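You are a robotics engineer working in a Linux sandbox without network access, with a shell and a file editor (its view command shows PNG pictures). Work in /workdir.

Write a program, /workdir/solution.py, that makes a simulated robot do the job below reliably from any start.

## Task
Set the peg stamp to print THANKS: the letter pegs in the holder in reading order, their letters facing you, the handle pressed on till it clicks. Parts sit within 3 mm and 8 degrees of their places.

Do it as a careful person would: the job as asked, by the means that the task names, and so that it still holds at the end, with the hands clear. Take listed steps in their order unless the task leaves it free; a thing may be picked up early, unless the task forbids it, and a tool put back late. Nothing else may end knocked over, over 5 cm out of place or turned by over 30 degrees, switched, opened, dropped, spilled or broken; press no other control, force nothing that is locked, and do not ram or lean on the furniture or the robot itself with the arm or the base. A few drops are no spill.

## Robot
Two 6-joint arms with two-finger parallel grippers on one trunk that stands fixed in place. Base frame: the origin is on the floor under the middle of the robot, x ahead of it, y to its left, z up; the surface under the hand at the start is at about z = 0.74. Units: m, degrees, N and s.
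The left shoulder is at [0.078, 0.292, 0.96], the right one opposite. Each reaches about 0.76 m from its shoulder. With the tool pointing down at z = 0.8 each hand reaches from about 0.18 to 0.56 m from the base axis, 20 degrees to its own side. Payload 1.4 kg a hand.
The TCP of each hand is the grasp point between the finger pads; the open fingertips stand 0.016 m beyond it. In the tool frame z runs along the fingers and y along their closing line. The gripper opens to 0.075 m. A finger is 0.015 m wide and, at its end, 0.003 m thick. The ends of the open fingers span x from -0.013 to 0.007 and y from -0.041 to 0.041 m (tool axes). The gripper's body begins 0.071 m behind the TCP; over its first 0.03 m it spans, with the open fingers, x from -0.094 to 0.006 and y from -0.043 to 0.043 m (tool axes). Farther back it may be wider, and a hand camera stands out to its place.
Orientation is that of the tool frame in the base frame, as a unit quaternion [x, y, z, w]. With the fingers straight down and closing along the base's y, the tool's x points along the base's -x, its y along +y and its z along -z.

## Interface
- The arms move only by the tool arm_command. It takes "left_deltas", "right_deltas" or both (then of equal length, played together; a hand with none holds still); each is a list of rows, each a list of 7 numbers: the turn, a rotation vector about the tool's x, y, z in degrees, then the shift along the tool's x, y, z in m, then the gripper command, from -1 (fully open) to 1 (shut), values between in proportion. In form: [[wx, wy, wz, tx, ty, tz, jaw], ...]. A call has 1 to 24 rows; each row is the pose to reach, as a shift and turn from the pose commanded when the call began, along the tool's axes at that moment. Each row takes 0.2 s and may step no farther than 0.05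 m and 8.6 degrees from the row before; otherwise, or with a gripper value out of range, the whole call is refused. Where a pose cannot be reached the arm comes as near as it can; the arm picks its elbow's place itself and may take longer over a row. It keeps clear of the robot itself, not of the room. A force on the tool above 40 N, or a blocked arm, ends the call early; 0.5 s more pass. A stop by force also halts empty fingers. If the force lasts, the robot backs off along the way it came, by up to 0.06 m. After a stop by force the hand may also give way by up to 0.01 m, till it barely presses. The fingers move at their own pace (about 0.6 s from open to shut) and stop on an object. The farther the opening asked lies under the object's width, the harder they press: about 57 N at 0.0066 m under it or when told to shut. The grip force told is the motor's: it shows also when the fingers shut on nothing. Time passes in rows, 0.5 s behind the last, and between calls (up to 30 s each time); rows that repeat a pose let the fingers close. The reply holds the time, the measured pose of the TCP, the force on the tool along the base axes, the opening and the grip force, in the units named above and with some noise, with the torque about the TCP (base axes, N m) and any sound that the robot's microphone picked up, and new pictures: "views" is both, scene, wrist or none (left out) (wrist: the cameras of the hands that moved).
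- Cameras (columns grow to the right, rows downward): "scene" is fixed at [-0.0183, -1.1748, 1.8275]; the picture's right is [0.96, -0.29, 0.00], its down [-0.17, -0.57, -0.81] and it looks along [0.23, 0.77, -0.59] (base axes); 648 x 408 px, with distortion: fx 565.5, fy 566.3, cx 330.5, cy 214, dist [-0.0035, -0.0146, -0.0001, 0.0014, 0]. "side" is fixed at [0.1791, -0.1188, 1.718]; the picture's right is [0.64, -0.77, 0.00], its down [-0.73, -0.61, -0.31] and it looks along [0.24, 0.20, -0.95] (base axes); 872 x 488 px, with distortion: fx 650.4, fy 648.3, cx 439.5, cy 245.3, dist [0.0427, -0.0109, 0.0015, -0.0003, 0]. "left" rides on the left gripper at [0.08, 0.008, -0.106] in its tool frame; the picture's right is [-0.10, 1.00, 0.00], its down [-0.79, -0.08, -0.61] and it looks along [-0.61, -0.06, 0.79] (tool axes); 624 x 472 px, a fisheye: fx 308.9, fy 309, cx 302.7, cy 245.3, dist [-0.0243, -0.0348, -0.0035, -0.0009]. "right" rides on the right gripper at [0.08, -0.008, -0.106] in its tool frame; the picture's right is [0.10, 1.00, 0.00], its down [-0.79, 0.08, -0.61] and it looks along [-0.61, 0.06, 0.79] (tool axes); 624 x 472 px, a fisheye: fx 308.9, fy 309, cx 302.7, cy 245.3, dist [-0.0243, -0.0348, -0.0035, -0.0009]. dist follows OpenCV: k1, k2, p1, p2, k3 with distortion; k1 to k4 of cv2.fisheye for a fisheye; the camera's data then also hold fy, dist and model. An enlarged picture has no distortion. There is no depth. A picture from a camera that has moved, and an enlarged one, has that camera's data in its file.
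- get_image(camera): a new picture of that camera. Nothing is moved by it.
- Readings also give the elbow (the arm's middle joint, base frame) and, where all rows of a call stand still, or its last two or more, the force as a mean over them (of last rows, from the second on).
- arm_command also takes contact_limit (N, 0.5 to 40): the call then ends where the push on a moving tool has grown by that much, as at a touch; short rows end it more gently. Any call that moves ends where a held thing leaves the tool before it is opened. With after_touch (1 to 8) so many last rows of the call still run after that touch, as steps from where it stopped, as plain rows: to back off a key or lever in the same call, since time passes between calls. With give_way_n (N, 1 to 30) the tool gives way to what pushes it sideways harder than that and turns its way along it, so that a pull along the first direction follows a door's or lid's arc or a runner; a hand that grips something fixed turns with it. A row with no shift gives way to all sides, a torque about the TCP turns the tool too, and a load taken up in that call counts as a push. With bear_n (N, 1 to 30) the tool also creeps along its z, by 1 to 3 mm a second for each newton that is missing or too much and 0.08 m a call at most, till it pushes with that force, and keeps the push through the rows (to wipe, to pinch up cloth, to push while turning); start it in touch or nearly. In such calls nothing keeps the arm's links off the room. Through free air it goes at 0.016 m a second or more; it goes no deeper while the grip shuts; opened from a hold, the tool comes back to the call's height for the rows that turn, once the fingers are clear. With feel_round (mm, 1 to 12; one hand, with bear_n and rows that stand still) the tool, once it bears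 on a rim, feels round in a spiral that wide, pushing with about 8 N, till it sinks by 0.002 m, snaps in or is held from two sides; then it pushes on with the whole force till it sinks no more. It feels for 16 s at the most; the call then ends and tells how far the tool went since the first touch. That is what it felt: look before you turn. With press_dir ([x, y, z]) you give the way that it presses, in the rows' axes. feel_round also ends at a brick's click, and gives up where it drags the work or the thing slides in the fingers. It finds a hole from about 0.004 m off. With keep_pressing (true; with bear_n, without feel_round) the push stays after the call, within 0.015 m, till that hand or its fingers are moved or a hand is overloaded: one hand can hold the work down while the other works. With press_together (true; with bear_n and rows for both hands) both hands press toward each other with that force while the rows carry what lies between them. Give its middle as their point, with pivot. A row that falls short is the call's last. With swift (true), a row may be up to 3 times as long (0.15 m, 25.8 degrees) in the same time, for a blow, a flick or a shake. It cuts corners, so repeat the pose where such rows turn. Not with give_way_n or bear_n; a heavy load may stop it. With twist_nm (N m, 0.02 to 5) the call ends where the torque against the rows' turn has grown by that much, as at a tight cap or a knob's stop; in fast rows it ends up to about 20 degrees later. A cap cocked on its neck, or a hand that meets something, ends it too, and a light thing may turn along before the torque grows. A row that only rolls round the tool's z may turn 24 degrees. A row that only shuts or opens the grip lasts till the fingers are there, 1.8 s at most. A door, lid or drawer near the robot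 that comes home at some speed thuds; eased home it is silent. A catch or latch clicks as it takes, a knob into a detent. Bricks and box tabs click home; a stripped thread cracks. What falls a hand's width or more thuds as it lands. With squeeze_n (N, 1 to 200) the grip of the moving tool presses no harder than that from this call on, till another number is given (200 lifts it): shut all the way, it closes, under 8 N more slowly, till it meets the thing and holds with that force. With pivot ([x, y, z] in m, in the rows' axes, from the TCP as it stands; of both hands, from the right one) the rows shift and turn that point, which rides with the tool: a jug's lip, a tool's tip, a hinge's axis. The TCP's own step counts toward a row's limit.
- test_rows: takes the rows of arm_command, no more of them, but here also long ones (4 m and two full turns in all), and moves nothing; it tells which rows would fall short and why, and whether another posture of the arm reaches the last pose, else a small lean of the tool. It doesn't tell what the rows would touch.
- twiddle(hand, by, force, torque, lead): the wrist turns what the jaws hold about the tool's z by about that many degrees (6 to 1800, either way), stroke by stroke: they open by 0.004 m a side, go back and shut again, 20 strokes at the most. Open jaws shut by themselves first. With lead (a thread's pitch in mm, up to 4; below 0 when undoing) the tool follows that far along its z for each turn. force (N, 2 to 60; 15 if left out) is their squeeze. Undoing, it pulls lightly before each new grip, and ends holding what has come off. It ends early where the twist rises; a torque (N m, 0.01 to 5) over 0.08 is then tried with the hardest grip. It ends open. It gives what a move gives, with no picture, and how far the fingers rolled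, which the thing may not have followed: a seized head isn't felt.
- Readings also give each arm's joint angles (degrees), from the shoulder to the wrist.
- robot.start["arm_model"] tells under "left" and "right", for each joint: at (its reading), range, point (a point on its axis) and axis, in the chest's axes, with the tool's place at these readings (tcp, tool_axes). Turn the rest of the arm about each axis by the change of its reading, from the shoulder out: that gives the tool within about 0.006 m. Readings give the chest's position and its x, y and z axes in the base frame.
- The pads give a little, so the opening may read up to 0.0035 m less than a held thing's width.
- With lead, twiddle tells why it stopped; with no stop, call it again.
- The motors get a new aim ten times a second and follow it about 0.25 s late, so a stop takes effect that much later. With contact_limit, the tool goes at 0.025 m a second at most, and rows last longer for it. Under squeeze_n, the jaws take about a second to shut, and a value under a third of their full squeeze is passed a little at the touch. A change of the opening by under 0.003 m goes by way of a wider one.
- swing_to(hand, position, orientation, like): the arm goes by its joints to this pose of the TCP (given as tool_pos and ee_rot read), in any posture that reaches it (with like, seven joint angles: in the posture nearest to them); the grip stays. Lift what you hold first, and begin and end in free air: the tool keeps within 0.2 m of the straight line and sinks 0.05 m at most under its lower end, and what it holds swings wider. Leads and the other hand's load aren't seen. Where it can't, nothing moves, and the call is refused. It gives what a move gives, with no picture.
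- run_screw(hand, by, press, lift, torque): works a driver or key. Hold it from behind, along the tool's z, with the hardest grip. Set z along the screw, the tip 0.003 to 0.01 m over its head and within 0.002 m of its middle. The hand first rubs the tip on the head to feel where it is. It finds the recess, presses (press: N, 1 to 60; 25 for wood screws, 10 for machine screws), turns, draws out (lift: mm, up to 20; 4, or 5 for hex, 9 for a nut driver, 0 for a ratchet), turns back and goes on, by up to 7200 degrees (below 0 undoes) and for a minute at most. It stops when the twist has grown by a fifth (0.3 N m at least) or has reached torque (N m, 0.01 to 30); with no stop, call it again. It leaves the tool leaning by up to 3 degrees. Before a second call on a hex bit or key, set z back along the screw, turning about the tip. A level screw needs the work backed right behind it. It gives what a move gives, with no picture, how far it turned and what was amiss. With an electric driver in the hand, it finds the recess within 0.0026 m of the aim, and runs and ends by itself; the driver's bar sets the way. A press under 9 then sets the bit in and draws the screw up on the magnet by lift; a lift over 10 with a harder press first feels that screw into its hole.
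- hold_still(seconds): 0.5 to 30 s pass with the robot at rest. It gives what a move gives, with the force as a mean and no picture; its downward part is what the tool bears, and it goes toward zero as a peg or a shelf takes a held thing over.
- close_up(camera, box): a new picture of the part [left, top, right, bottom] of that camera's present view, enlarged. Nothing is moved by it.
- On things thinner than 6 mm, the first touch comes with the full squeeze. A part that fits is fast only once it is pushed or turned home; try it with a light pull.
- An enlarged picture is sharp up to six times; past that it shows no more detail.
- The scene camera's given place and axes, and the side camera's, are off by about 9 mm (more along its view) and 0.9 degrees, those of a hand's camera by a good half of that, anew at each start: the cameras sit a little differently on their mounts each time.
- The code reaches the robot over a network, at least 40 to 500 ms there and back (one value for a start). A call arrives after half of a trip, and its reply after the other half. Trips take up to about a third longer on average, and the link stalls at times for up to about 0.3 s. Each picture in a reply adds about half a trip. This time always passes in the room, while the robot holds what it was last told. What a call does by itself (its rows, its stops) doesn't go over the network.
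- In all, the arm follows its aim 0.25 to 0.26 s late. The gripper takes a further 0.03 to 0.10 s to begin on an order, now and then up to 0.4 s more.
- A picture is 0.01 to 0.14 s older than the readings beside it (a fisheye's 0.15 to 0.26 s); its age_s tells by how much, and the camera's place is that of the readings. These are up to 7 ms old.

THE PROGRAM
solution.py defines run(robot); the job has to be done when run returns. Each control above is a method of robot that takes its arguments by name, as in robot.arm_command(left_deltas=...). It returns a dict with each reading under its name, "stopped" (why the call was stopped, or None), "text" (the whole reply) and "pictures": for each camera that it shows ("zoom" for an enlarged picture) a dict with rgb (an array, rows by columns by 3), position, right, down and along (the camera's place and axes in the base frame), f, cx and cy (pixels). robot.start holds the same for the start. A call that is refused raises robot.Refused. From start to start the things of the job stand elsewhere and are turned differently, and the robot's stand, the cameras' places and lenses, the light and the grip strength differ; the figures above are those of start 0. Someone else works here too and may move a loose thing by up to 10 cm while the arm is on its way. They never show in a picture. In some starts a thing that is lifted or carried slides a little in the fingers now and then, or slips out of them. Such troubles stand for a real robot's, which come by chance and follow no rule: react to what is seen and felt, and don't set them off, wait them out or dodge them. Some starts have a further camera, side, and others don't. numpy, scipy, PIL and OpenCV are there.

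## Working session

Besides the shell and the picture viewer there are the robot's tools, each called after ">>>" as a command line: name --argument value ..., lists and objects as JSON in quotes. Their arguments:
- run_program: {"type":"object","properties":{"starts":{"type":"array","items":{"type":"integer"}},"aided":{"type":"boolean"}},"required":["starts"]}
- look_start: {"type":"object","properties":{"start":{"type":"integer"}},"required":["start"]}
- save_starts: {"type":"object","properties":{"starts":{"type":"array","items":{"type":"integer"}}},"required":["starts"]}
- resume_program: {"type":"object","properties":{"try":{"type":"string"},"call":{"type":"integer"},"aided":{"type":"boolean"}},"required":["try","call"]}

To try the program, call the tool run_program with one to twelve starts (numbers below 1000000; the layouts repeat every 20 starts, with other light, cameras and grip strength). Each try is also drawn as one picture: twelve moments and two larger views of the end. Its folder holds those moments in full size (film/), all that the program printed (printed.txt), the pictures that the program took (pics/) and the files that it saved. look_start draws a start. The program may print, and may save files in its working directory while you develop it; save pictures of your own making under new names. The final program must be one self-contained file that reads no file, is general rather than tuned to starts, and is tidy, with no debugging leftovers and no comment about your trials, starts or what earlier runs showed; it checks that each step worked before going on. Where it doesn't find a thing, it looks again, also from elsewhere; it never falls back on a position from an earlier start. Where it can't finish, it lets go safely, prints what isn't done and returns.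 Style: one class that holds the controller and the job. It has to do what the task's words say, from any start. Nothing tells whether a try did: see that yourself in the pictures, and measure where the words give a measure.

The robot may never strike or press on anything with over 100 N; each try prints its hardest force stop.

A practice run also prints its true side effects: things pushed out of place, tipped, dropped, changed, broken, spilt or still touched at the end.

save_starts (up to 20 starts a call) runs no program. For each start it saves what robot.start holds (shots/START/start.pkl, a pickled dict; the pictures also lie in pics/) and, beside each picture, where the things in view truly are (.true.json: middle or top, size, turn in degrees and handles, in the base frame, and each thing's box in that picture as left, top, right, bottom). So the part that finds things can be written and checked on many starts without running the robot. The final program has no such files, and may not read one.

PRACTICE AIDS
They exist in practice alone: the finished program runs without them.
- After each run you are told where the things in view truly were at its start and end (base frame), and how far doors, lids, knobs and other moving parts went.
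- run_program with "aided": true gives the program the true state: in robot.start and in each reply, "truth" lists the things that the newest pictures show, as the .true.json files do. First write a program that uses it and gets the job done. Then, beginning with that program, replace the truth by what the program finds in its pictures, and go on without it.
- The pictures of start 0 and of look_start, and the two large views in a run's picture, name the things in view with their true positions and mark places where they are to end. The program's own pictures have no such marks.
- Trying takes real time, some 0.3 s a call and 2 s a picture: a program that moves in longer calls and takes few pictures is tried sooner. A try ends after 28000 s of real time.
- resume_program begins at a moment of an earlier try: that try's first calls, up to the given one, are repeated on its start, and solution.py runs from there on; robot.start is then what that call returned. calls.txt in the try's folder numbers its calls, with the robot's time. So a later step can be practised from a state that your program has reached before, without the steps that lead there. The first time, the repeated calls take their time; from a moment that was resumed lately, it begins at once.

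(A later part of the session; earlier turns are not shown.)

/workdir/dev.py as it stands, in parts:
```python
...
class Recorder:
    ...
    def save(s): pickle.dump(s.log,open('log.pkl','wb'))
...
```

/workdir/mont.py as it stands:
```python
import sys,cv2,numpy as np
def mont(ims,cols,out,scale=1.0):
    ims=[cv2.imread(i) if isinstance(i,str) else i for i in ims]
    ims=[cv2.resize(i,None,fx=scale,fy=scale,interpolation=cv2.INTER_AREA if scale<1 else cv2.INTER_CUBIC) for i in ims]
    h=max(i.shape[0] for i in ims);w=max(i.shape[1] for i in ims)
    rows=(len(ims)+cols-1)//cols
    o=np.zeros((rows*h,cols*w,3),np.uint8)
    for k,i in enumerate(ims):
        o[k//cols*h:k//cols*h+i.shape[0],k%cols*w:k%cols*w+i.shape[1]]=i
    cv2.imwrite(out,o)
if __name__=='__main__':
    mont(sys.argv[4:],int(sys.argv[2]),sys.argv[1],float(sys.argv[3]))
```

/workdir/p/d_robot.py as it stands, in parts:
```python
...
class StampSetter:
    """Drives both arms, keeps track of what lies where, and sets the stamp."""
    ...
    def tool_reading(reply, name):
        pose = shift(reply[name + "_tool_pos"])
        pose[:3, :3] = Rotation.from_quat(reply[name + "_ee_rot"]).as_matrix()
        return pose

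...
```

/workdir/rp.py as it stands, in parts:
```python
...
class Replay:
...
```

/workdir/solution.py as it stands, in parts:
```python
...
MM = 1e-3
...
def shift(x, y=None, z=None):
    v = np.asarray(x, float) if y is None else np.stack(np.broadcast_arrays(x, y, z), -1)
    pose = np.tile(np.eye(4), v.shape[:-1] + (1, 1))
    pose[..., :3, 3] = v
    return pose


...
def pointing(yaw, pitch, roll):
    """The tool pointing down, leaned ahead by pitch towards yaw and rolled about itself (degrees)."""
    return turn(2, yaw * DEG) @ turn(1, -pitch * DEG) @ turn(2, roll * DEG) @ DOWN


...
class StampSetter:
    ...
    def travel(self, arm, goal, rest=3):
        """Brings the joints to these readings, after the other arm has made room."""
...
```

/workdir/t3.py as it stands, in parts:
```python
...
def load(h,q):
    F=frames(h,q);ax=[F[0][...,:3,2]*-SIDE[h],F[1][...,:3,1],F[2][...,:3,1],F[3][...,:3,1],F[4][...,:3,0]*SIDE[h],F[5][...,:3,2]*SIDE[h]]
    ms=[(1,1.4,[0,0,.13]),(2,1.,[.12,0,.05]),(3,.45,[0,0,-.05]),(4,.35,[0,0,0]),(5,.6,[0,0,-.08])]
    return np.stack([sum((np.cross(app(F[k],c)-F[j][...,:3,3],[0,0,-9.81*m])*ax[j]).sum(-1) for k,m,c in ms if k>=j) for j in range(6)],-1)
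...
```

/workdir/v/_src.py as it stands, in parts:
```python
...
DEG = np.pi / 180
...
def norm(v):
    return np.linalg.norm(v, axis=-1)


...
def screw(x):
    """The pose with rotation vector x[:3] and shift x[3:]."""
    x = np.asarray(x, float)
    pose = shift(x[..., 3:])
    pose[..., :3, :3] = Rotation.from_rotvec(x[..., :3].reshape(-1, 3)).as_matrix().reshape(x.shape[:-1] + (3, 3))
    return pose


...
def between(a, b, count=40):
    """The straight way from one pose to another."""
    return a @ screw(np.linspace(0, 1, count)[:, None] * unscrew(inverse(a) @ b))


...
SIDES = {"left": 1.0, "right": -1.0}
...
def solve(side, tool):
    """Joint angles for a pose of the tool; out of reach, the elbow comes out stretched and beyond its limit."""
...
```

```bash
cd /workdir && cut -c1-150 runs/011_start0/printed.txt | head -60; python - <<'E'
import pickle,numpy as np
L=pickle.load(open('runs/011_start0/log.pkl','rb'))
for i in (192,219,186,221): print(i,L[i][0],{k:(len(v) if isinstance(v,list) else v) for k,v in L[i][1].items()},L[i][2]['text'][:900],'\n')
E
cd runs/011_start0/pics; ls | tail -32 | grep png | tr '\n' ' '; cd /workdir
```

```text
68 surveyed 92.15
71 letters T 0.9069 [ 0.   -0.82 -0.85  0.    0.69 -0.82  2.33 -0.17]
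71 plan T left [127.3 127.3 0.0|0.0 0.0 24.4]
76 pregrasp score 0.80 col 0.83 seen 91 sd [0.4 0.3 0.5|0.1 0.5 1.0] [-0.9 0.1 -0.6|-0.5 -1.3 -0.3]
78 pregrasp score 0.86 col 0.84 seen 91 sd [0.4 0.3 0.5|0.1 0.3 0.6] [0.0 -0.5 0.4|0.1 -0.4 -0.8]
82 grip [-0.1 -0.1 0.0|0.1 0.6 -0.1] 0.015
84 load score 0.74 col 0.84 seen 50 sd [0.5 0.5 1.1|0.1 0.5 0.8] [-0.1 1.7 -0.0|0.3 0.0 -0.7]
86 load score 0.93 col 0.90 seen 50 sd [0.7 0.4 1.2|0.1 0.6 0.9] [0.9 -0.2 -0.5|0.2 0.1 -0.0]
86 holder score 0.93 col 0.75 seen 156 sd [0.1 0.2 0.1|0.1 0.1 0.2] [-0.1 0.5 -0.1|-0.8 0.6 0.1]
86 off [0.9 -0.6 -0.4|0.7 -1.4 51.4]
92 settled [-0.1 -0.3 -0.1|0.1 0.8 36.7] [ 0.9 -1.3 -0.1]
93 load score 0.87 col 0.86 seen 51 sd [0.6 0.4 1.3|0.2 0.5 0.8] [-0.9 -0.5 0.3|-0.0 0.7 1.1]
93 holder score 0.98 col 0.76 seen 145 sd [0.1 0.2 0.1|0.1 0.1 0.2] [-0.0 0.0 0.1|0.4 0.3 -0.5]
93 off [-0.9 -0.8 0.2|-0.3 1.1 38.3]
STOP 94 stopped in row 3 (left hand): the force on the tool changed by as much as was asked; the commanded pose now lies on the row's line, as far alo
99 settled [0.1 -0.4 0.3|2.0 0.1 24.6] [ 1.7 -1.6 -0.1]
100 load score 0.95 col 0.93 seen 61 sd [0.4 0.3 1.1|0.1 0.4 0.6] [-0.7 -0.1 0.2|0.1 0.7 1.2]
100 holder score 0.98 col 0.76 seen 125 sd [0.2 0.2 0.1|0.1 0.1 0.4] [0.0 0.1 -0.1|-0.1 -0.5 0.4]
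100 off [-0.7 -0.7 0.6|2.6 0.9 25.6]
STOP 101 stopped in row 2 (left hand): the force on the tool changed by as much as was asked; the commanded pose now lies on the row's line, as far al
106 settled [0.2 -0.0 -0.0|-0.7 1.4 20.1] [ 1.9 -1.5 -0.9]
107 load score 0.96 col 0.94 seen 69 sd [0.3 0.2 1.0|0.1 0.3 0.6] [-0.1 -0.4 0.2|0.1 -0.0 0.0]
107 holder score 0.98 col 0.74 seen 124 sd [0.2 0.2 0.1|0.1 0.1 0.4] [-0.0 0.0 0.0|0.1 -0.1 -0.1]
107 off [0.0 -0.5 0.1|-0.1 1.0 20.7]
STOP 108 stopped in row 3 (left hand): the force on the tool changed by as much as was asked; the commanded pose now lies on the row's line, as far al
112 settled [0.1 -0.1 0.4|0.1 0.4 20.9] [ 1.3 -0.8 -0.6]
113 down [0.0 0.0 0.1|-0.8 1.0 9.4] [ 0.1 -0.9  0.8]
114 load score 0.94 col 0.92 seen 45 sd [0.9 0.4 1.3|0.2 0.5 0.6] [-0.4 -0.1 0.2|0.0 -0.1 -0.1]
114 holder score 0.98 col 0.74 seen 119 sd [0.2 0.3 0.1|0.1 0.1 0.4] [-0.2 0.1 0.0|-0.2 0.5 -0.2]
114 off [-0.1 -0.3 0.3|-0.7 0.2 9.4]
121 letters H 0.9172 [-0.9   0.    0.   -0.89  2.09  0.16  0.98 -0.64]
121 plan H right [-122.0 122.0 10.7|-0.0 -1.7 24.2]
125 pregrasp score 0.69 col 0.82 seen 91 sd [0.5 0.3 0.6|0.1 0.5 0.8] [-0.6 0.3 1.1|-4.1 -0.9 -0.1]
127 pregrasp score 0.78 col 0.85 seen 91 sd [0.5 0.3 0.6|0.1 0.6 0.7] [0.3 0.1 1.6|0.3 0.7 -0.3]
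134 grip [0.4 -0.0 0.1|-0.8 -0.6 3.7] 0.015
136 load score 0.95 col 0.78 seen 51 sd [0.6 0.5 0.7|0.1 0.6 0.7] [-0.1 0.5 0.6|0.1 -0.1 -0.1]
139 load score 0.87 col 0.90 seen 56 sd [0.6 0.4 0.8|0.1 0.6 0.6] [-2.2 -0.3 -1.4|0.5 -1.3 0.5]
139 holder score 0.98 col 0.90 seen 131 sd [0.3 0.2 0.0|0.1 0.2 0.3] [-0.1 0.6 -0.0|1.7 -0.0 -0.4]
139 off [-3.1 -0.5 -1.8|0.9 -6.5 46.5]
STOP 140 stopped in row 2 (right hand): the force on the tool changed by as much as was asked; the commanded pose now lies on the row's line, as far a
145 settled [0.0 -0.0 0.2|-0.7 0.4 35.6] [ 1.3  2.  -0.3]
146 load score 0.82 col 0.85 seen 56 sd [0.6 0.4 0.8|0.1 0.6 0.6] [-0.1 -0.2 -0.0|0.0 -0.2 0.1]
146 holder score 0.98 col 0.89 seen 126 sd [0.2 0.2 0.1|0.1 0.2 0.3] [0.1 -0.1 0.0|-0.2 0.3 0.3]
146 off [-0.1 -0.2 0.0|0.3 1.0 36.0]
STOP 147 stopped in row 3 (right hand): the force on the tool changed by as much as was asked; the commanded pose now lies on the row's line, as far a
152 settled [-0.0 0.0 -0.1|1.1 -0.9 20.5] [ 2.1  1.9 -0.6]
153 load score 0.84 col 0.91 seen 56 sd [0.6 0.4 0.8|0.1 0.7 0.7] [-0.0 0.0 -0.1|0.0 0.1 -0.0]
153 holder score 0.79 col 0.92 seen 151 sd [0.3 0.3 0.1|0.1 0.2 0.3] [-0.2 -0.2 0.1|-0.8 1.0 -0.5]
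153 off [0.3 0.4 -0.3|1.8 -0.4 21.7]
STOP 154 stopped in row 2 (right hand): the force on the tool changed by as much as was asked; the commanded pose now lies on the row's line, as far a
159 settled [0.0 -0.3 -0.1|1.1 0.7 23.2] [-1.3 -1.2 -0.8]
160 load score 0.85 col 0.90 seen 56 sd [0.6 0.4 0.8|0.1 0.7 0.7] [0.0 -0.0 0.2|0.0 -0.1 0.0]
160 holder score 0.97 col 0.84 seen 154 sd [0.2 0.2 0.1|0.0 0.2 0.2] [0.2 0.0 -0.1|0.8 -0.3 0.4]
160 off [-0.1 -0.2 0.2|0.7 2.5 23.3]
STOP 161 stopped in row 2 (right hand): the force on the tool changed by as much as was asked; the commanded pose now lies on the row's line, as far a
166 settled [0.2 -0.2 0.1|0.8 0.8 21.8] [ 3.2  2.3 -1. ]
STOP 167 stopped in row 2 (right hand): the force on the tool changed by as much as was asked; the commanded pose now lies on the row's line, as far a
167 down [0.2 -0.2 0.0|0.1 0.2 20.4] [-0.9 -0.4 -0.9]
168 load score 0.87 col 0.88 seen 56 sd [0.6 0.4 0.8|0.1 0.7 0.7] [-0.0 -0.2 0.2|-0.0 0.1 -0.0]
168 holder score 0.98 col 0.82 seen 151 sd [0.3 0.2 0.0|0.0 0.2 0.2] [-0.0 0.3 -0.0|-0.2 -0.2 -0.1]
192 arm_command {'left_deltas': 7, 'contact_limit': 10} clock: 376.6
left_tool_pos: [0.4182, 0.0293, 0.8304]
left_ee_rot: [0.696, 0.718, 0.01, -0.01]
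left_contact_force: [-0.1, -0.1, -1.1]
left_torque: [0.0, 0.0, 0.0]
left_gripper_width: 0.015
left_grip_force: 57.1
left_joint angles: [41.6, 54.2, 0.0, 59.8, 67.1, 91.1, -46.7]
left_elbow: [0.2355, 0.1475, 1.1156]
right_tool_pos: [0.248, -0.4378, 0.9909]
right_ee_rot: [0.219, 0.976, -0.001, 0.001]
right_contact_force: [0.0, -0.9, -0.6]
right_torque: [-0.03, -0.01, 0.0]
right_gripper_width: 0.0747
right_grip_force: 0.1
right_joint angles: [-34.5, 0.8, 0.0, 101.3, 77.8, 90.1, -9.2]
right_elbow: [0.0815, -0.3115, 1.2214]
left joints allow a turn about the tool's z of: [70.0, -170.0]
chest position: [-0.0002, -0.0002, 0.9601]
chest axes: [[1.0, 0.0, 0.0], [0.0, 1.0, 0.0], [0.0, 0.0, 1.0]]
stopped in row 5 (left hand): the force on the tool changed by as much as was asked; the commanded pose now lie 

219 arm_command {'left_deltas': 9, 'contact_limit': 10} clock: 411.3
left_tool_pos: [0.4234, 0.0265, 0.8124]
left_ee_rot: [0.697, 0.717, 0.015, -0.01]
left_contact_force: [-0.8, 0.6, 0.7]
left_torque: [-0.01, -0.03, -0.04]
left_gripper_width: 0.0148
left_grip_force: 56.4
left_joint angles: [41.6, 57.0, 0.0, 58.9, 65.2, 91.8, -46.7]
left_elbow: [0.2402, 0.1403, 1.1038]
right_tool_pos: [0.248, -0.4379, 0.9909]
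right_ee_rot: [0.219, 0.976, -0.001, 0.001]
right_contact_force: [-0.2, 0.2, 1.0]
right_torque: [0.0, -0.06, 0.0]
right_gripper_width: 0.0747
right_grip_force: 0.0
right_joint angles: [-34.5, 0.8, 0.0, 101.3, 77.8, 90.1, -9.1]
right_elbow: [0.0815, -0.3115, 1.2214]
left joints allow a turn about the tool's z of: [70.0, -170.0]
chest position: [-0.0002, -0.0002, 0.9601]
chest axes: [[1.0, 0.0, 0.0], [0.0, 1.0, 0.0], [0.0, 0.0, 1.0]]
stopped in row 2 (left hand): the force on the tool changed by as much as was asked; the commanded pose now  

186 arm_command {'left_deltas': 2} clock: 367.4
left_tool_pos: [0.2895, 0.0922, 0.7875]
left_ee_rot: [0.117, 0.993, 0.009, -0.007]
left_contact_force: [-1.0, 0.4, 0.3]
left_mean force: [-1.11, 0.52, 0.55]
left_torque: [-0.03, 0.0, 0.0]
left_gripper_width: 0.0151
left_grip_force: 57.1
left_joint angles: [38.8, 31.4, 0.0, 111.3, 38.6, 90.4, 25.5]
left_elbow: [0.1825, 0.1998, 1.1852]
right_tool_pos: [0.2479, -0.4379, 0.9909]
right_ee_rot: [0.22, 0.976, -0.001, 0.001]
right_contact_force: [0.5, 0.4, 0.1]
right_mean force: [0.61, 0.04, 0.63]
right_torque: [0.02, -0.06, -0.03]
right_gripper_width: 0.0747
right_grip_force: 0.2
right_joint angles: [-34.5, 0.8, 0.0, 101.3, 77.8, 90.1, -9.1]
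right_elbow: [0.0815, -0.3115, 1.2214]
left joints allow a turn about the tool's z of: [150.0, -90.0]
chest position: [-0.0002, -0.0002, 0.9601]
chest axes: [[1.0, 0.0, 0.0], [0.0, 1.0, 0.0], [0.0, 0.0, 1.0]] 

221 arm_command {'left_deltas': 2} clock: 413.4
left_tool_pos: [0.4234, 0.0264, 0.8124]
left_ee_rot: [0.697, 0.717, 0.015, -0.01]
left_contact_force: [0.0, 0.5, -0.5]
left_mean force: [0.34, 0.04, 0.18]
left_torque: [-0.01, 0.0, -0.01]
left_gripper_width: 0.028
left_grip_force: 0.0
left_joint angles: [41.7, 57.0, 0.0, 58.9, 65.2, 91.8, -46.7]
left_elbow: [0.2402, 0.1403, 1.1038]
right_tool_pos: [0.248, -0.4379, 0.9909]
right_ee_rot: [0.219, 0.976, -0.001, 0.001]
right_contact_force: [-1.0, 0.2, 0.3]
right_mean force: [0.46, 0.0, -0.05]
right_torque: [-0.01, 0.0, -0.01]
right_gripper_width: 0.0747
right_grip_force: 0.2
right_joint angles: [-34.5, 0.8, 0.0, 101.3, 77.8, 90.1, -9.1]
right_elbow: [0.0815, -0.3115, 1.2214]
left joints allow a turn about the tool's z of: [70.0, -170.0]
chest position: [-0.0002, -0.0002, 0.9601]
chest axes: [[1.0, 0.0, 0.0], [0.0, 1.0, 0.0], [0.0, 0.0, 1.0]] 

174_zoom.png 182_zoom.png 189_zoom.png 198_zoom.png 202_zoom.png 204_right.png 205_zoom.png 210_zoom.png 212_zoom.png 219_zoom.png 223_zoom.png 230_zoom.png 238_zoom.png 245_zoom.png 253_zoom.png 258_zoom.png 
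```

```bash
cd /workdir && cat > t16.py <<'E'
exec(open('rp.py').read())
R=Replay(sys.argv[1]);a,b=map(int,sys.argv[2:4])
cmd={n:StampSetter.tool_reading(R.start,n) for n in SIDES};last={n:solve(SIDES[n],cmd[n]) for n in SIDES};lq=dict(last)
f=lambda v:' '.join('%5.2f'%x for x in v/DEG)
for i,(n,k,r) in enumerate(R.log):
    for s in SIDES:
        if s+'_deltas' in k:
            rows=np.array(k[s+'_deltas']);P=cmd[s]@screw(np.c_[rows[:,:3]*DEG,rows[:,3:6]]);T=StampSetter.tool_reading(r,s)
            if r['stopped']:
                D=np.concatenate([between(x,y,20) for x,y in zip(np.r_[cmd[s][None],P],P)]);cmd[s]=D[norm(D[:,:3,3]-T[:3,3]).argmin()]
            else: cmd[s]=P[-1]
            c=solve(SIDES[s],cmd[s]);q=solve(SIDES[s],T)
            if a<=i<=b: print(i,s[0],len(rows),'S' if r['stopped'] else ' ','dc',f(np.clip(c-last[s],-9*DEG,9*DEG)),'| dq',f(np.clip(q-lq[s],-9*DEG,9*DEG)),'| lag',f(c-q))
            last[s],lq[s]=c,q
E
python t16.py runs/011_start0 72 138
```

```text
72 l 2   dc  0.00  0.00  0.00  0.00  0.00  0.00 | dq  0.03 -0.09  0.10  0.08  0.40  0.03 | lag -0.02 -0.42  0.09  0.23  0.15 -0.17
73 r 19   dc -9.00 -9.00  8.62  9.00 -9.00 -9.00 | dq -9.00 -9.00  7.85  9.00 -9.00 -9.00 | lag -0.18 -0.25  0.20  0.26 -0.50 -0.49
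74 l 20   dc  9.00  9.00  5.70 -9.00  0.50 -9.00 | dq  9.00  9.00  6.11 -9.00  0.38 -9.00 | lag  0.45  0.31 -0.32  0.23  0.27  0.00
75 l 7   dc  9.00  4.05  1.11 -5.02  0.08 -9.00 | dq  9.00  4.45  0.41 -4.91 -0.12 -9.00 | lag  0.35 -0.09  0.38  0.12  0.47  0.06
77 l 6   dc -0.55  3.15  2.35 -5.09 -1.28 -0.85 | dq -0.06  2.90  3.15 -5.89 -0.44 -0.64 | lag -0.14  0.16 -0.43  0.92 -0.38 -0.15
79 l 5   dc  0.31  2.10  1.72 -4.50 -0.10  0.83 | dq  0.07  2.41  0.79 -3.21 -0.42  0.53 | lag  0.10 -0.15  0.50 -0.38 -0.05  0.16
80 l 4   dc -0.28 -0.80  0.25 -0.20  0.48 -0.44 | dq -0.17 -0.36  0.71 -0.57  0.13 -0.17 | lag -0.01 -0.59  0.03 -0.00  0.30 -0.11
81 l 4   dc  0.28 -0.19 -0.75  0.56  0.06  0.44 | dq  0.06 -0.22 -0.35  0.15 -0.00  0.06 | lag  0.22 -0.55 -0.37  0.40  0.35  0.26
82 l 2   dc  0.00  0.00 -0.00  0.00  0.00  0.00 | dq -0.01  0.00 -0.21  0.21  0.00 -0.01 | lag  0.22 -0.55 -0.16  0.19  0.35  0.27
83 l 6   dc  0.05 -3.81 -2.17  5.96 -0.36 -0.12 | dq  0.17 -3.93 -2.10  6.03 -0.00  0.17 | lag  0.10 -0.43 -0.23  0.12 -0.00 -0.02
85 l 11   dc  2.81  9.00 -9.00  9.00  2.34  9.00 | dq  2.81  9.00 -9.00  9.00  1.95  9.00 | lag  0.10  0.14  0.06  0.08  0.39  0.26
87 l 6   dc -0.88  0.66  2.64 -3.29 -1.76 -0.67 | dq -0.36  0.42  2.62 -3.16 -1.05 -0.04 | lag -0.41  0.38  0.08 -0.06 -0.32 -0.37
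88 l 4   dc -0.21 -0.16 -0.50  0.36 -0.08 -0.15 | dq -0.48  0.13 -0.31  0.20 -0.23 -0.32 | lag -0.14  0.09 -0.11  0.10 -0.17 -0.21
89 l 4   dc  0.49 -0.64  0.50 -0.36  0.56  0.59 | dq  0.19 -0.06  0.21 -0.27  0.10  0.03 | lag  0.15 -0.49  0.19  0.01  0.29  0.35
90 l 4   dc  0.01 -0.09 -0.50  0.36  0.05  0.13 | dq  0.02 -0.09 -0.29  0.25  0.10  0.34 | lag  0.15 -0.48 -0.03  0.12  0.24  0.14
91 l 4   dc -0.04  0.02  0.50 -0.36 -0.46 -0.57 | dq -0.08  0.04 -0.07  0.08 -0.46 -0.40 | lag  0.19 -0.50  0.54 -0.32  0.23 -0.03
92 l 4   dc  0.08 -0.04  0.29 -0.14  0.41  0.44 | dq  0.13 -0.46  1.07 -0.79  0.56  0.13 | lag  0.14 -0.09 -0.24  0.34  0.09  0.28
94 l 7 S dc  0.03  1.12 -0.24 -0.64  0.10  0.02 | dq -0.06  0.95 -0.28 -0.33  0.04  0.11 | lag  0.23  0.08 -0.20  0.03  0.15  0.20
95 l 5   dc  0.32  2.29 -0.86 -0.60  0.38 -0.32 | dq  0.23  2.16 -1.53  0.15  0.32 -0.09 | lag  0.31  0.21  0.47 -0.72  0.21 -0.03
96 l 4   dc -0.28 -0.80  0.88 -0.28 -0.48 -0.01 | dq -0.02 -0.04  0.11  0.04  0.01 -0.02 | lag  0.05 -0.56  1.25 -1.04 -0.28 -0.02
97 l 4   dc -0.03 -0.24  0.00 -0.00 -0.19  0.14 | dq -0.11  0.03 -0.08  0.09 -0.34  0.05 | lag  0.13 -0.83  1.33 -1.13 -0.13  0.07
98 l 4   dc  0.31 -0.27 -0.00  0.00  0.67 -0.13 | dq  0.11 -0.18  0.22 -0.16  0.10 -0.38 | lag  0.34 -0.91  1.11 -0.96  0.44  0.32
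99 l 4   dc -0.23 -0.09  0.00 -0.00  0.05  0.44 | dq  0.03 -0.18 -0.08  0.10  0.44  0.68 | lag  0.08 -0.83  1.20 -1.06  0.05  0.08
101 l 5 S dc  0.14  0.63 -0.64  0.46  0.12 -0.10 | dq  0.11  0.35 -0.31  0.40  0.16 -0.05 | lag  0.11 -0.55  0.86 -1.00  0.01  0.02
102 l 4   dc  0.31  0.98 -0.40 -0.28 -0.31 -0.46 | dq  0.16  0.46 -0.17 -0.16 -0.10 -0.33 | lag  0.27 -0.03  0.63 -1.12 -0.20 -0.11
103 l 4   dc  0.02  0.12  0.40  0.37  0.27  0.44 | dq  0.05  0.13  0.29  0.26  0.08  0.06 | lag  0.24 -0.05  0.74 -1.01 -0.00  0.27
104 l 4   dc -0.30 -0.24 -0.39 -0.37 -0.27  0.03 | dq -0.22 -0.08  0.07 -0.43 -0.16  0.10 | lag  0.15 -0.20  0.28 -0.95 -0.11  0.20
105 l 4   dc  0.28  0.12 -0.30  0.36  0.48 -0.47 | dq  0.17 -0.07  0.34 -0.40  0.10 -0.16 | lag  0.27 -0.02 -0.35 -0.20  0.27 -0.11
106 l 4   dc  0.02  0.12 -0.07  0.27  0.02  0.44 | dq  0.11 -0.01 -0.25  0.47  0.25  0.11 | lag  0.18  0.11 -0.17 -0.39  0.04  0.22
108 l 4 S dc -0.21  0.34 -0.50  0.47 -0.41 -0.40 | dq -0.24  0.04 -0.22  0.22 -0.45 -0.24 | lag  0.20  0.40 -0.46 -0.14  0.08  0.06
109 l 4   dc  0.25  0.96 -1.25  0.87  0.31  0.19 | dq  0.14  0.60 -0.93  0.77  0.16  0.14 | lag  0.31  0.76 -0.78 -0.04  0.23  0.11
110 l 4   dc -0.25 -0.45 -0.04 -0.37 -0.48 -0.39 | dq -0.16  0.01 -0.25 -0.33 -0.18 -0.17 | lag  0.23  0.30 -0.57 -0.08 -0.08 -0.11
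111 l 4   dc  0.25 -0.35  0.56  0.36  0.48  0.44 | dq  0.13 -0.05  0.23  0.72  0.22 -0.02 | lag  0.35 -0.00 -0.25 -0.44  0.19  0.35
112 l 4   dc  0.00 -0.01 -0.35 -0.49 -0.48  0.07 | dq  0.03 -0.01 -0.00 -0.55 -0.07  0.51 | lag  0.32 -0.01 -0.60 -0.38 -0.22 -0.09
113 l 8   dc -0.14  1.61  1.24 -1.62 -0.06 -0.50 | dq -0.05  0.74  1.48 -2.09 -0.10 -0.38 | lag  0.24  0.87 -0.84  0.09 -0.19 -0.22
115 l 2   dc  0.00  0.00  0.00  0.00  0.00  0.00 | dq  0.02  0.00  0.02 -0.02 -0.00  0.02 | lag  0.22  0.86 -0.86  0.11 -0.19 -0.23
116 l 7   dc -0.17 -4.09 -4.65  7.87  0.34  0.00 | dq -0.08 -3.64 -3.65  7.39  0.13 -0.08 | lag  0.13  0.41 -1.85  0.59  0.02 -0.15
117 l 2   dc  0.00  0.00  0.00  0.00  0.00  0.00 | dq -0.01 -0.03 -0.37  0.39  0.00 -0.17 | lag  0.14  0.44 -1.48  0.20  0.02  0.02
119 l 10   dc  9.00 -9.00  9.00 -9.00 -9.00  9.00 | dq  9.00 -9.00  9.00 -9.00 -9.00  9.00 | lag  0.39 -0.09  0.13 -0.90 -0.18  0.19
122 r 2   dc  0.00  0.00  0.00  0.00  0.00  0.00 | dq -0.02 -0.07 -0.02  0.05  0.11 -0.13 | lag -0.16 -0.18  0.22  0.21 -0.60 -0.36
123 l 17   dc -9.00 -9.00 -5.29  9.00  9.00  9.00 | dq -9.00 -9.00 -5.90  9.00  9.00  9.00 | lag  0.27 -0.14  0.74 -1.07 -0.19  0.34
124 r 16   dc  9.00  9.00  9.00 -9.00  9.00  9.00 | dq  9.00  9.00  9.00 -9.00  9.00  9.00 | lag  0.46 -0.79 -0.47  0.82  0.10  0.44
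126 r 6   dc -0.00  3.81  1.69 -6.03 -1.13 -1.77 | dq  0.03  3.43  1.35 -5.42 -0.29 -1.33 | lag  0.42 -0.41 -0.13  0.21 -0.74  0.00
128 r 5   dc  0.04  2.37  1.49 -4.27 -0.11 -1.55 | dq -0.07  2.55  1.83 -4.85 -0.45 -1.48 | lag  0.53 -0.59 -0.46  0.80 -0.40 -0.07
129 r 4   dc  0.00 -0.99 -0.71  0.63  0.84  0.44 | dq -0.06 -0.35 -0.67  0.78  0.53 -0.08 | lag  0.59 -1.24 -0.51  0.65 -0.09  0.45
130 r 4   dc  0.00 -0.41 -0.05  0.00 -0.48  0.23 | dq -0.10 -0.69 -0.05 -0.01 -0.29  0.07 | lag  0.69 -0.95 -0.52  0.66 -0.27  0.61
131 r 4   dc  0.00  0.44 -0.00 -0.00 -0.03  0.10 | dq  0.10 -0.05  0.13 -0.23  0.16  0.30 | lag  0.59 -0.46 -0.65  0.89 -0.46  0.41
132 r 4   dc  0.00  0.89 -0.11  0.00 -0.19 -0.77 | dq  0.11  0.83 -0.10  0.17 -0.12 -0.26 | lag  0.48 -0.41 -0.66  0.72 -0.53 -0.10
133 r 4   dc -0.00 -0.73  0.00 -0.00 -0.07  0.44 | dq -0.07 -0.04 -0.15  0.08 -0.05  0.03 | lag  0.55 -1.10 -0.50  0.64 -0.55  0.31
134 r 2   dc -0.00  0.00  0.00  0.00  0.00 -0.00 | dq  0.02 -0.01 -0.01  0.03 -0.00  0.02 | lag  0.52 -1.09 -0.49  0.61 -0.55  0.29
135 r 6   dc -0.67 -3.94 -2.14  6.04  0.25 -0.10 | dq -0.60 -3.72 -2.57  6.09 -0.03 -0.26 | lag  0.46 -1.31 -0.07  0.57 -0.27  0.45
137 r 20   dc -2.45  9.00 -9.00  9.00 -9.00 -9.00 | dq -2.40  9.00 -9.00  9.00 -9.00 -9.00 | lag  0.40 -0.48 -0.27  0.29 -0.81  0.01
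138 r 2   dc  0.00  0.00  0.00  0.00  0.00  0.00 | dq -0.05  0.21 -0.39  0.30 -0.12 -0.04 | lag  0.45 -0.69  0.13 -0.01 -0.69  0.05
```

```bash
cd /workdir && cat > e6.py <<'E'
def run(robot):
    r=Recorder(robot);j=StampSetter(r);a=j.arms[0]
    try:
        j.travel(a,solve(1,shift(.40,.05,.88)@pointing(-90,0,0)))
        def go(d,n=1,rest=0):
            rows=[[0,0,0,*(np.array(d)*MM*(k+1)/n),-1] for k in range(n)];r.arm_command(left_deltas=rows+rows[-1:]*rest)
        for k in range(4): go([0,0,0])
        for ax in (2,0,1):
            e=np.eye(3)[ax]
            go(e*15,3)
            for k in range(4): go([0,0,0])
            for k in range(8): go(e*.7)
            for k in range(12): go(e*-.7)
            for k in range(2): go([0,0,0])
            go(e*-12,12)
            for k in range(2): go([0,0,0])
    except Exception: traceback.print_exc(file=sys.stdout)
    finally: r.save()
E
cat p/[a-z]_*.py dev.py e6.py > solution.py
cat > t17.py <<'E'
exec(open('rp.py').read())
R=Replay(sys.argv[1]);s='left';cmd=StampSetter.tool_reading(R.start,s);f=lambda v,u:' '.join('%5.2f'%x for x in v/u);T0=None
for i,(n,k,r) in enumerate(R.log):
    if s+'_deltas' in k:
        rows=np.array(k[s+'_deltas']);cmd=cmd@screw(np.r_[rows[-1,:3]*DEG,rows[-1,3:6]]);T=StampSetter.tool_reading(r,s)
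        if T0 is None and len(rows)==1: T0=cmd
        if T0 is not None: print(i,'%.1f'%r['clock'],'c',f((cmd-T0)[:3,3],MM),'| e',f((T-cmd)[:3,3],MM),'| lag',f(solve(1,cmd)-solve(1,T),DEG),np.round(r['left_contact_force']))
E
```

```text
(no output)
```

>>> run_program --starts '[0]' --aided true

```text
start 0: the program ran to its end; ended at 91 s after 98 calls; force stops 0; side effects: none; picture: runs/012_start0/film.png
truly, at the start (base frame, m): letter peg middle [0.378, 0.126, 0.761], turned -140.0 degrees; letter peg middle [0.269, -0.049, 0.761], turned 138.0 degrees; letter peg middle [0.29, 0.089, 0.761], turned -15.0 degrees; letter peg middle [0.315, 0.251, 0.761], turned -28.0 degrees; letter peg middle [0.584, -0.072, 0.761], turned -146.0 degrees; letter peg middle [0.479, -0.073, 0.761], turned 48.0 degrees; stamp handle middle [0.505, 0.052, 0.79], turned -107.0 degrees; peg holder middle [0.425, 0.015, 0.758], turned -90.0 degrees; letter rack middle [0.425, -0.17, 0.75], turned -90.0 degrees; letter rack middle [0.425, 0.2, 0.75], turned -90.0 degrees; handle rest middle [0.505, 0.052, 0.749], turned -107.0 degrees; pink postal box right inner wall middle [0.373, 0.418, 0.741], turned to 0.0 degrees (shut 90.0, open 0.0); pink postal box right wall top middle [0.373, 0.444, 0.741], turned to 0.0 degrees (shut 90.0, open 0.0); pink postal box right front ear middle [0.297, 0.474, 0.741], turned to -0.0 degrees (shut 90.0, open 0.0); pink postal box right outer wall middle [0.373, 0.47, 0.741], turned to 0.0 degrees (shut 90.0, open 0.0); dispenser rod middle [0.522, -0.441, 0.766], turned -57.0 degrees
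truly, at the end (base frame, m): letter peg middle [0.378, 0.126, 0.761], turned -140.0 degrees; letter peg middle [0.269, -0.049, 0.761], turned 138.0 degrees; letter peg middle [0.29, 0.089, 0.761], turned -15.0 degrees; letter peg middle [0.315, 0.251, 0.761], turned -28.0 degrees; letter peg middle [0.584, -0.072, 0.761], turned -146.0 degrees; letter peg middle [0.479, -0.073, 0.761], turned 48.0 degrees; stamp handle middle [0.505, 0.052, 0.79], turned -107.0 degrees; peg holder middle [0.425, 0.015, 0.758], turned -90.0 degrees; handle rest middle [0.505, 0.052, 0.749], turned -107.0 degrees; letter rack middle [0.425, 0.2, 0.75], turned -90.0 degrees; letter rack middle [0.425, -0.17, 0.75], turned -90.0 degrees; leaflet middle [0.72, 0.025, 0.873], turned -88.0 degrees; dispenser rod middle [0.522, -0.441, 0.766], turned -57.0 degrees; rod rest middle [0.55, -0.445, 0.753], turned -90.0 degrees; pink postal box right inner wall middle [0.373, 0.418, 0.741], turned to 0.0 degrees (shut 90.0, open 0.0); rod knob middle [0.576, -0.486, 0.764], turned 87.0 degrees
truly, parts that move: pink postal box right inner wall turns from 90 (shut) to 0 (open) degrees: 0 at the start, 0 to 0 on the way, 0 at the end; pink postal box right wall top turns from 90 (shut) to 0 (open) degrees: 0 at the start, 0 to 0 on the way, 0 at the end; pink postal box right front ear turns from 90 (shut) to 0 (open) degrees: -0 at the start, -0 to -0 on the way, -0 at the end; pink postal box right outer wall turns from 90 (shut) to 0 (open) degrees: 0 at the start, 0 to 0 on the way, 0 at the end
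```

```bash
cd /workdir && python t17.py runs/012_start0 | head -66
```

```text
5 7.9 c  0.00  0.00  0.00 | e -0.25  1.87  0.77 | lag  0.27  0.40 -0.49  0.13  0.23 -0.09 [-1.  2.  0.]
6 8.7 c  0.00  0.00  0.00 | e -0.25  1.87  0.77 | lag  0.27  0.40 -0.49  0.13  0.23 -0.09 [-2.  2. -1.]
7 9.5 c  0.00  0.00  0.00 | e -0.25  1.77  0.77 | lag  0.26  0.39 -0.46  0.12  0.23 -0.10 [-2.  3.  0.]
8 10.3 c  0.00  0.00  0.00 | e -0.15  1.77  0.77 | lag  0.26  0.37 -0.42  0.10  0.23 -0.10 [-1.  2. -1.]
9 11.5 c -0.04 -0.05 -15.00 | e -0.01  0.22  3.77 | lag  0.13  0.62 -0.13 -0.10  0.25 -0.07 [ 0. -0.  0.]
10 12.3 c -0.04 -0.05 -15.00 | e -0.01  0.32  3.77 | lag  0.14  0.64 -0.16 -0.08  0.25 -0.06 [-0. -0.  0.]
11 13.1 c -0.04 -0.05 -15.00 | e -0.11  0.32  3.77 | lag  0.13  0.66 -0.20 -0.07  0.25 -0.07 [-0.  0.  1.]
12 13.9 c -0.04 -0.05 -15.00 | e -0.11  0.32  3.67 | lag  0.13  0.65 -0.21 -0.05  0.25 -0.07 [0. 1. 0.]
13 14.7 c -0.04 -0.05 -15.00 | e -0.11  0.32  3.67 | lag  0.13  0.65 -0.21 -0.05  0.25 -0.07 [-1.  0.  2.]
14 15.6 c -0.04 -0.06 -15.70 | e  0.29  0.72  4.17 | lag  0.21  0.65 -0.08 -0.17  0.25 -0.15 [ 1. -2.  1.]
15 16.4 c -0.04 -0.06 -16.40 | e -0.31  0.62  4.27 | lag  0.14  0.77 -0.28 -0.10  0.25 -0.06 [0. 0. 0.]
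16 17.2 c -0.04 -0.06 -17.10 | e -0.11  0.43  2.87 | lag  0.13  0.39  0.04 -0.26  0.23 -0.07 [-0.  2. -1.]
17 18.0 c -0.04 -0.06 -17.80 | e -0.10  0.43  3.57 | lag  0.13  0.42  0.14 -0.40  0.23 -0.07 [-1.  1.  1.]
18 18.8 c -0.04 -0.06 -18.50 | e  0.40  0.03  3.47 | lag  0.14  0.38  0.20 -0.30  0.24 -0.06 [ 0. -0.  1.]
19 19.6 c -0.05 -0.07 -19.20 | e  0.10  0.33  2.77 | lag  0.14  0.33  0.11 -0.28  0.23 -0.06 [-0.  2.  1.]
20 20.4 c -0.05 -0.07 -19.90 | e  0.10  0.34  3.47 | lag  0.14  0.37  0.21 -0.41  0.23 -0.06 [0. 1. 0.]
21 21.2 c -0.05 -0.07 -20.60 | e  0.60  0.34  2.37 | lag  0.18  0.10  0.42 -0.46  0.23 -0.02 [-2.  0.  1.]
22 22.0 c -0.05 -0.07 -19.90 | e  0.50  0.24  1.87 | lag  0.16  0.07  0.34 -0.36  0.23 -0.04 [-1. -1.  0.]
23 22.8 c -0.05 -0.07 -19.20 | e  0.50  0.23  1.07 | lag  0.16  0.03  0.23 -0.21  0.23 -0.04 [-1. -0.  0.]
24 23.6 c -0.04 -0.06 -18.50 | e  1.00  0.63  0.57 | lag  0.24 -0.03  0.21 -0.14  0.23  0.04 [-2.  2. -0.]
25 24.4 c -0.04 -0.06 -17.80 | e  1.10  0.13  0.57 | lag  0.20 -0.13  0.39 -0.21  0.23  0.00 [-6.  5. -1.]
26 25.2 c -0.04 -0.06 -17.10 | e  1.39 -0.47  0.47 | lag  0.16 -0.15  0.43 -0.11  0.23  0.05 [-2.  2. -1.]
27 26.1 c -0.04 -0.06 -16.40 | e  1.99  0.32 -0.23 | lag  0.31 -0.21  0.36  0.02  0.23 -0.06 [-2.  2. -0.]
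28 26.9 c -0.04 -0.06 -15.70 | e  0.59 -0.08 -0.73 | lag  0.14 -0.13  0.09  0.09  0.23 -0.06 [-1.  2. -1.]
29 27.7 c -0.04 -0.05 -15.00 | e  0.69 -0.18 -1.03 | lag  0.14 -0.18  0.11  0.12  0.23 -0.06 [-2.  2. -1.]
30 28.5 c -0.03 -0.05 -14.30 | e  0.69  0.22 -1.33 | lag  0.17 -0.13 -0.05  0.23  0.23 -0.02 [ 0. -1. -0.]
31 29.3 c -0.03 -0.05 -13.60 | e -0.31  0.41 -1.73 | lag  0.10 -0.30  0.11 -0.10  0.20 -0.10 [ 3. -2. -1.]
32 30.1 c -0.03 -0.05 -12.90 | e  0.08  0.71 -2.63 | lag  0.21 -0.25 -0.16  0.22  0.32  0.01 [ 1.  0. -0.]
33 30.9 c -0.03 -0.04 -12.20 | e -0.42  0.61 -2.83 | lag  0.07 -0.29 -0.18  0.18  0.09 -0.13 [ 0.  0. -1.]
34 31.7 c -0.03 -0.04 -12.20 | e -0.42  0.91 -3.03 | lag  0.14 -0.25 -0.27  0.23  0.20 -0.06 [-0.  1. -1.]
35 32.5 c -0.03 -0.04 -12.20 | e -0.42  0.91 -3.03 | lag  0.14 -0.25 -0.27  0.23  0.20 -0.06 [ 1. -0. -0.]
36 35.5 c -0.00 -0.00 -0.20 | e  0.15 -0.03 -3.73 | lag  0.10 -0.53  0.05  0.19  0.20 -0.10 [-1.  2. -0.]
37 36.3 c -0.00 -0.00 -0.20 | e  0.35 -0.13 -3.63 | lag  0.11 -0.45 -0.04  0.32  0.21 -0.09 [-0.  1. -1.]
38 37.1 c -0.00 -0.00 -0.20 | e  0.35 -0.13 -3.53 | lag  0.11 -0.45 -0.03  0.30  0.21 -0.09 [ 0.  0. -0.]
39 38.4 c  0.09 15.00 -0.25 | e -2.44 -1.33 -1.08 | lag -0.24 -0.02 -0.21  0.05  0.20 -0.52 [ 6. -4.  1.]
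40 39.1 c  0.09 15.00 -0.25 | e -2.64 -1.43 -1.38 | lag -0.27 -0.13 -0.10 -0.06  0.19 -0.55 [ 2. -2.  0.]
41 40.0 c  0.09 15.00 -0.25 | e -2.64 -1.43 -1.38 | lag -0.27 -0.13 -0.10 -0.06  0.19 -0.55 [ 2. -3. -1.]
42 40.8 c  0.09 15.00 -0.25 | e -2.64 -1.33 -1.38 | lag -0.26 -0.12 -0.13 -0.05  0.19 -0.54 [ 1. -2. -0.]
43 41.6 c  0.09 15.00 -0.25 | e -2.64 -1.33 -1.38 | lag -0.26 -0.12 -0.13 -0.05  0.19 -0.54 [ 2. -2.  0.]
44 42.4 c  0.10 15.70 -0.26 | e -2.14 -1.03 -1.68 | lag -0.20 -0.16 -0.12 -0.01  0.19 -0.39 [ 1. -2. -0.]
45 43.2 c  0.10 16.40 -0.26 | e -2.65 -1.03 -2.28 | lag -0.24 -0.09 -0.37  0.17  0.19 -0.43 [-5.  3. -0.]
46 44.0 c  0.11 17.10 -0.26 | e -2.65 -0.63 -1.87 | lag -0.20 -0.01 -0.42  0.14  0.19 -0.39 [-5.  2. -1.]
47 44.8 c  0.11 17.80 -0.26 | e -2.36 -1.23 -1.77 | lag -0.23 -0.16 -0.15  0.01  0.19 -0.43 [-0. -0. -0.]
48 45.6 c  0.12 18.50 -0.27 | e -1.86 -1.53 -1.67 | lag -0.22 -0.30  0.11 -0.11  0.19 -0.42 [ 1. -1. -0.]
49 46.4 c  0.12 19.20 -0.27 | e -1.97 -1.73 -2.67 | lag -0.25 -0.35 -0.03  0.09  0.19 -0.45 [ 1. -1. -0.]
50 47.2 c  0.12 19.90 -0.27 | e -0.97 -1.03 -2.56 | lag -0.10 -0.43  0.12  0.01  0.19 -0.30 [ 2. -2. -1.]
51 48.0 c  0.13 20.60 -0.27 | e -0.97 -0.33 -2.16 | lag -0.03 -0.30 -0.00  0.00  0.19 -0.23 [ 3. -2. -1.]
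52 48.8 c  0.12 19.90 -0.27 | e -1.27  0.17 -1.96 | lag -0.00 -0.16 -0.20  0.06  0.19 -0.20 [-0. -0. -1.]
53 49.6 c  0.12 19.20 -0.27 | e -0.87  0.27 -1.67 | lag  0.05 -0.08 -0.24  0.14  0.20 -0.15 [ 2. -2. -1.]
54 50.4 c  0.12 18.50 -0.27 | e -0.96  1.07 -1.87 | lag  0.12  0.05 -0.51  0.27  0.20 -0.08 [ 1. -0.  0.]
55 51.2 c  0.11 17.80 -0.26 | e -0.56  0.97 -1.17 | lag  0.09  0.02 -0.31  0.12  0.09  0.05 [-2.  1. -1.]
56 52.0 c  0.11 17.10 -0.26 | e  0.45  0.37 -0.07 | lag  0.12  0.15 -0.23  0.25  0.13  0.09 [-2.  1. -0.]
57 52.8 c  0.10 16.40 -0.26 | e  1.05 -0.03  0.82 | lag  0.14  0.13  0.02  0.13  0.14  0.10 [-2.  1. -1.]
58 53.6 c  0.10 15.70 -0.26 | e  1.16  0.67  0.82 | lag  0.22  0.34 -0.32  0.38  0.15  0.18 [-2.  2. -0.]
59 54.4 c  0.09 15.00 -0.25 | e  1.36  0.67  1.02 | lag  0.24  0.31 -0.23  0.31  0.15  0.20 [-2.  1. -1.]
60 55.2 c  0.09 14.30 -0.25 | e  1.87  0.87  1.22 | lag  0.29  0.26 -0.10  0.24  0.15  0.34 [-2.  2.  0.]
61 56.0 c  0.08 13.60 -0.25 | e  1.87 -0.43  2.71 | lag  0.18  0.35  0.12  0.16  0.17  0.14 [ 5. -3.  0.]
62 56.8 c  0.08 12.90 -0.25 | e  1.87  0.57  2.41 | lag  0.23  0.38 -0.03  0.17  0.04  0.19 [-1.  2. -0.]
63 57.6 c  0.08 12.20 -0.24 | e  1.68  1.27  2.41 | lag  0.32  0.40 -0.07  0.06  0.15  0.28 [-1.  3. -1.]
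64 58.5 c  0.08 12.20 -0.24 | e  1.78  1.17  2.41 | lag  0.32  0.37 -0.01  0.04  0.15  0.28 [-2.  2. -0.]
65 59.3 c  0.08 12.20 -0.24 | e  1.78  1.17  2.41 | lag  0.32  0.37 -0.01  0.04  0.15  0.28 [-2.  2. -1.]
66 62.3 c  0.00  0.20 -0.20 | e  0.75  0.27  2.07 | lag  0.19  0.54 -0.36  0.33  0.26  0.15 [-1.  2. -1.]
67 63.1 c  0.00  0.20 -0.20 | e  0.65  0.17  1.97 | lag  0.17  0.54 -0.38  0.35  0.26  0.13 [-2.  2. -0.]
68 63.9 c  0.00  0.20 -0.20 | e  0.65  0.17  1.97 | lag  0.17  0.54 -0.38  0.35  0.26  0.13 [-2.  2.  0.]
69 65.1 c 15.00  0.10 -0.24 | e -0.65 -1.74  1.80 | lag -0.15  0.31 -0.08  0.16  0.14 -0.43 [-9.  7. -1.]
70 65.9 c 15.00  0.10 -0.24 | e -0.55 -2.04  2.00 | lag -0.16  0.52 -0.36  0.48  0.16 -0.44 [-2.  2. -0.]Exception ignored on flushing sys.stdout:
BrokenPipeError: [Errno 32] Broken pipe
```

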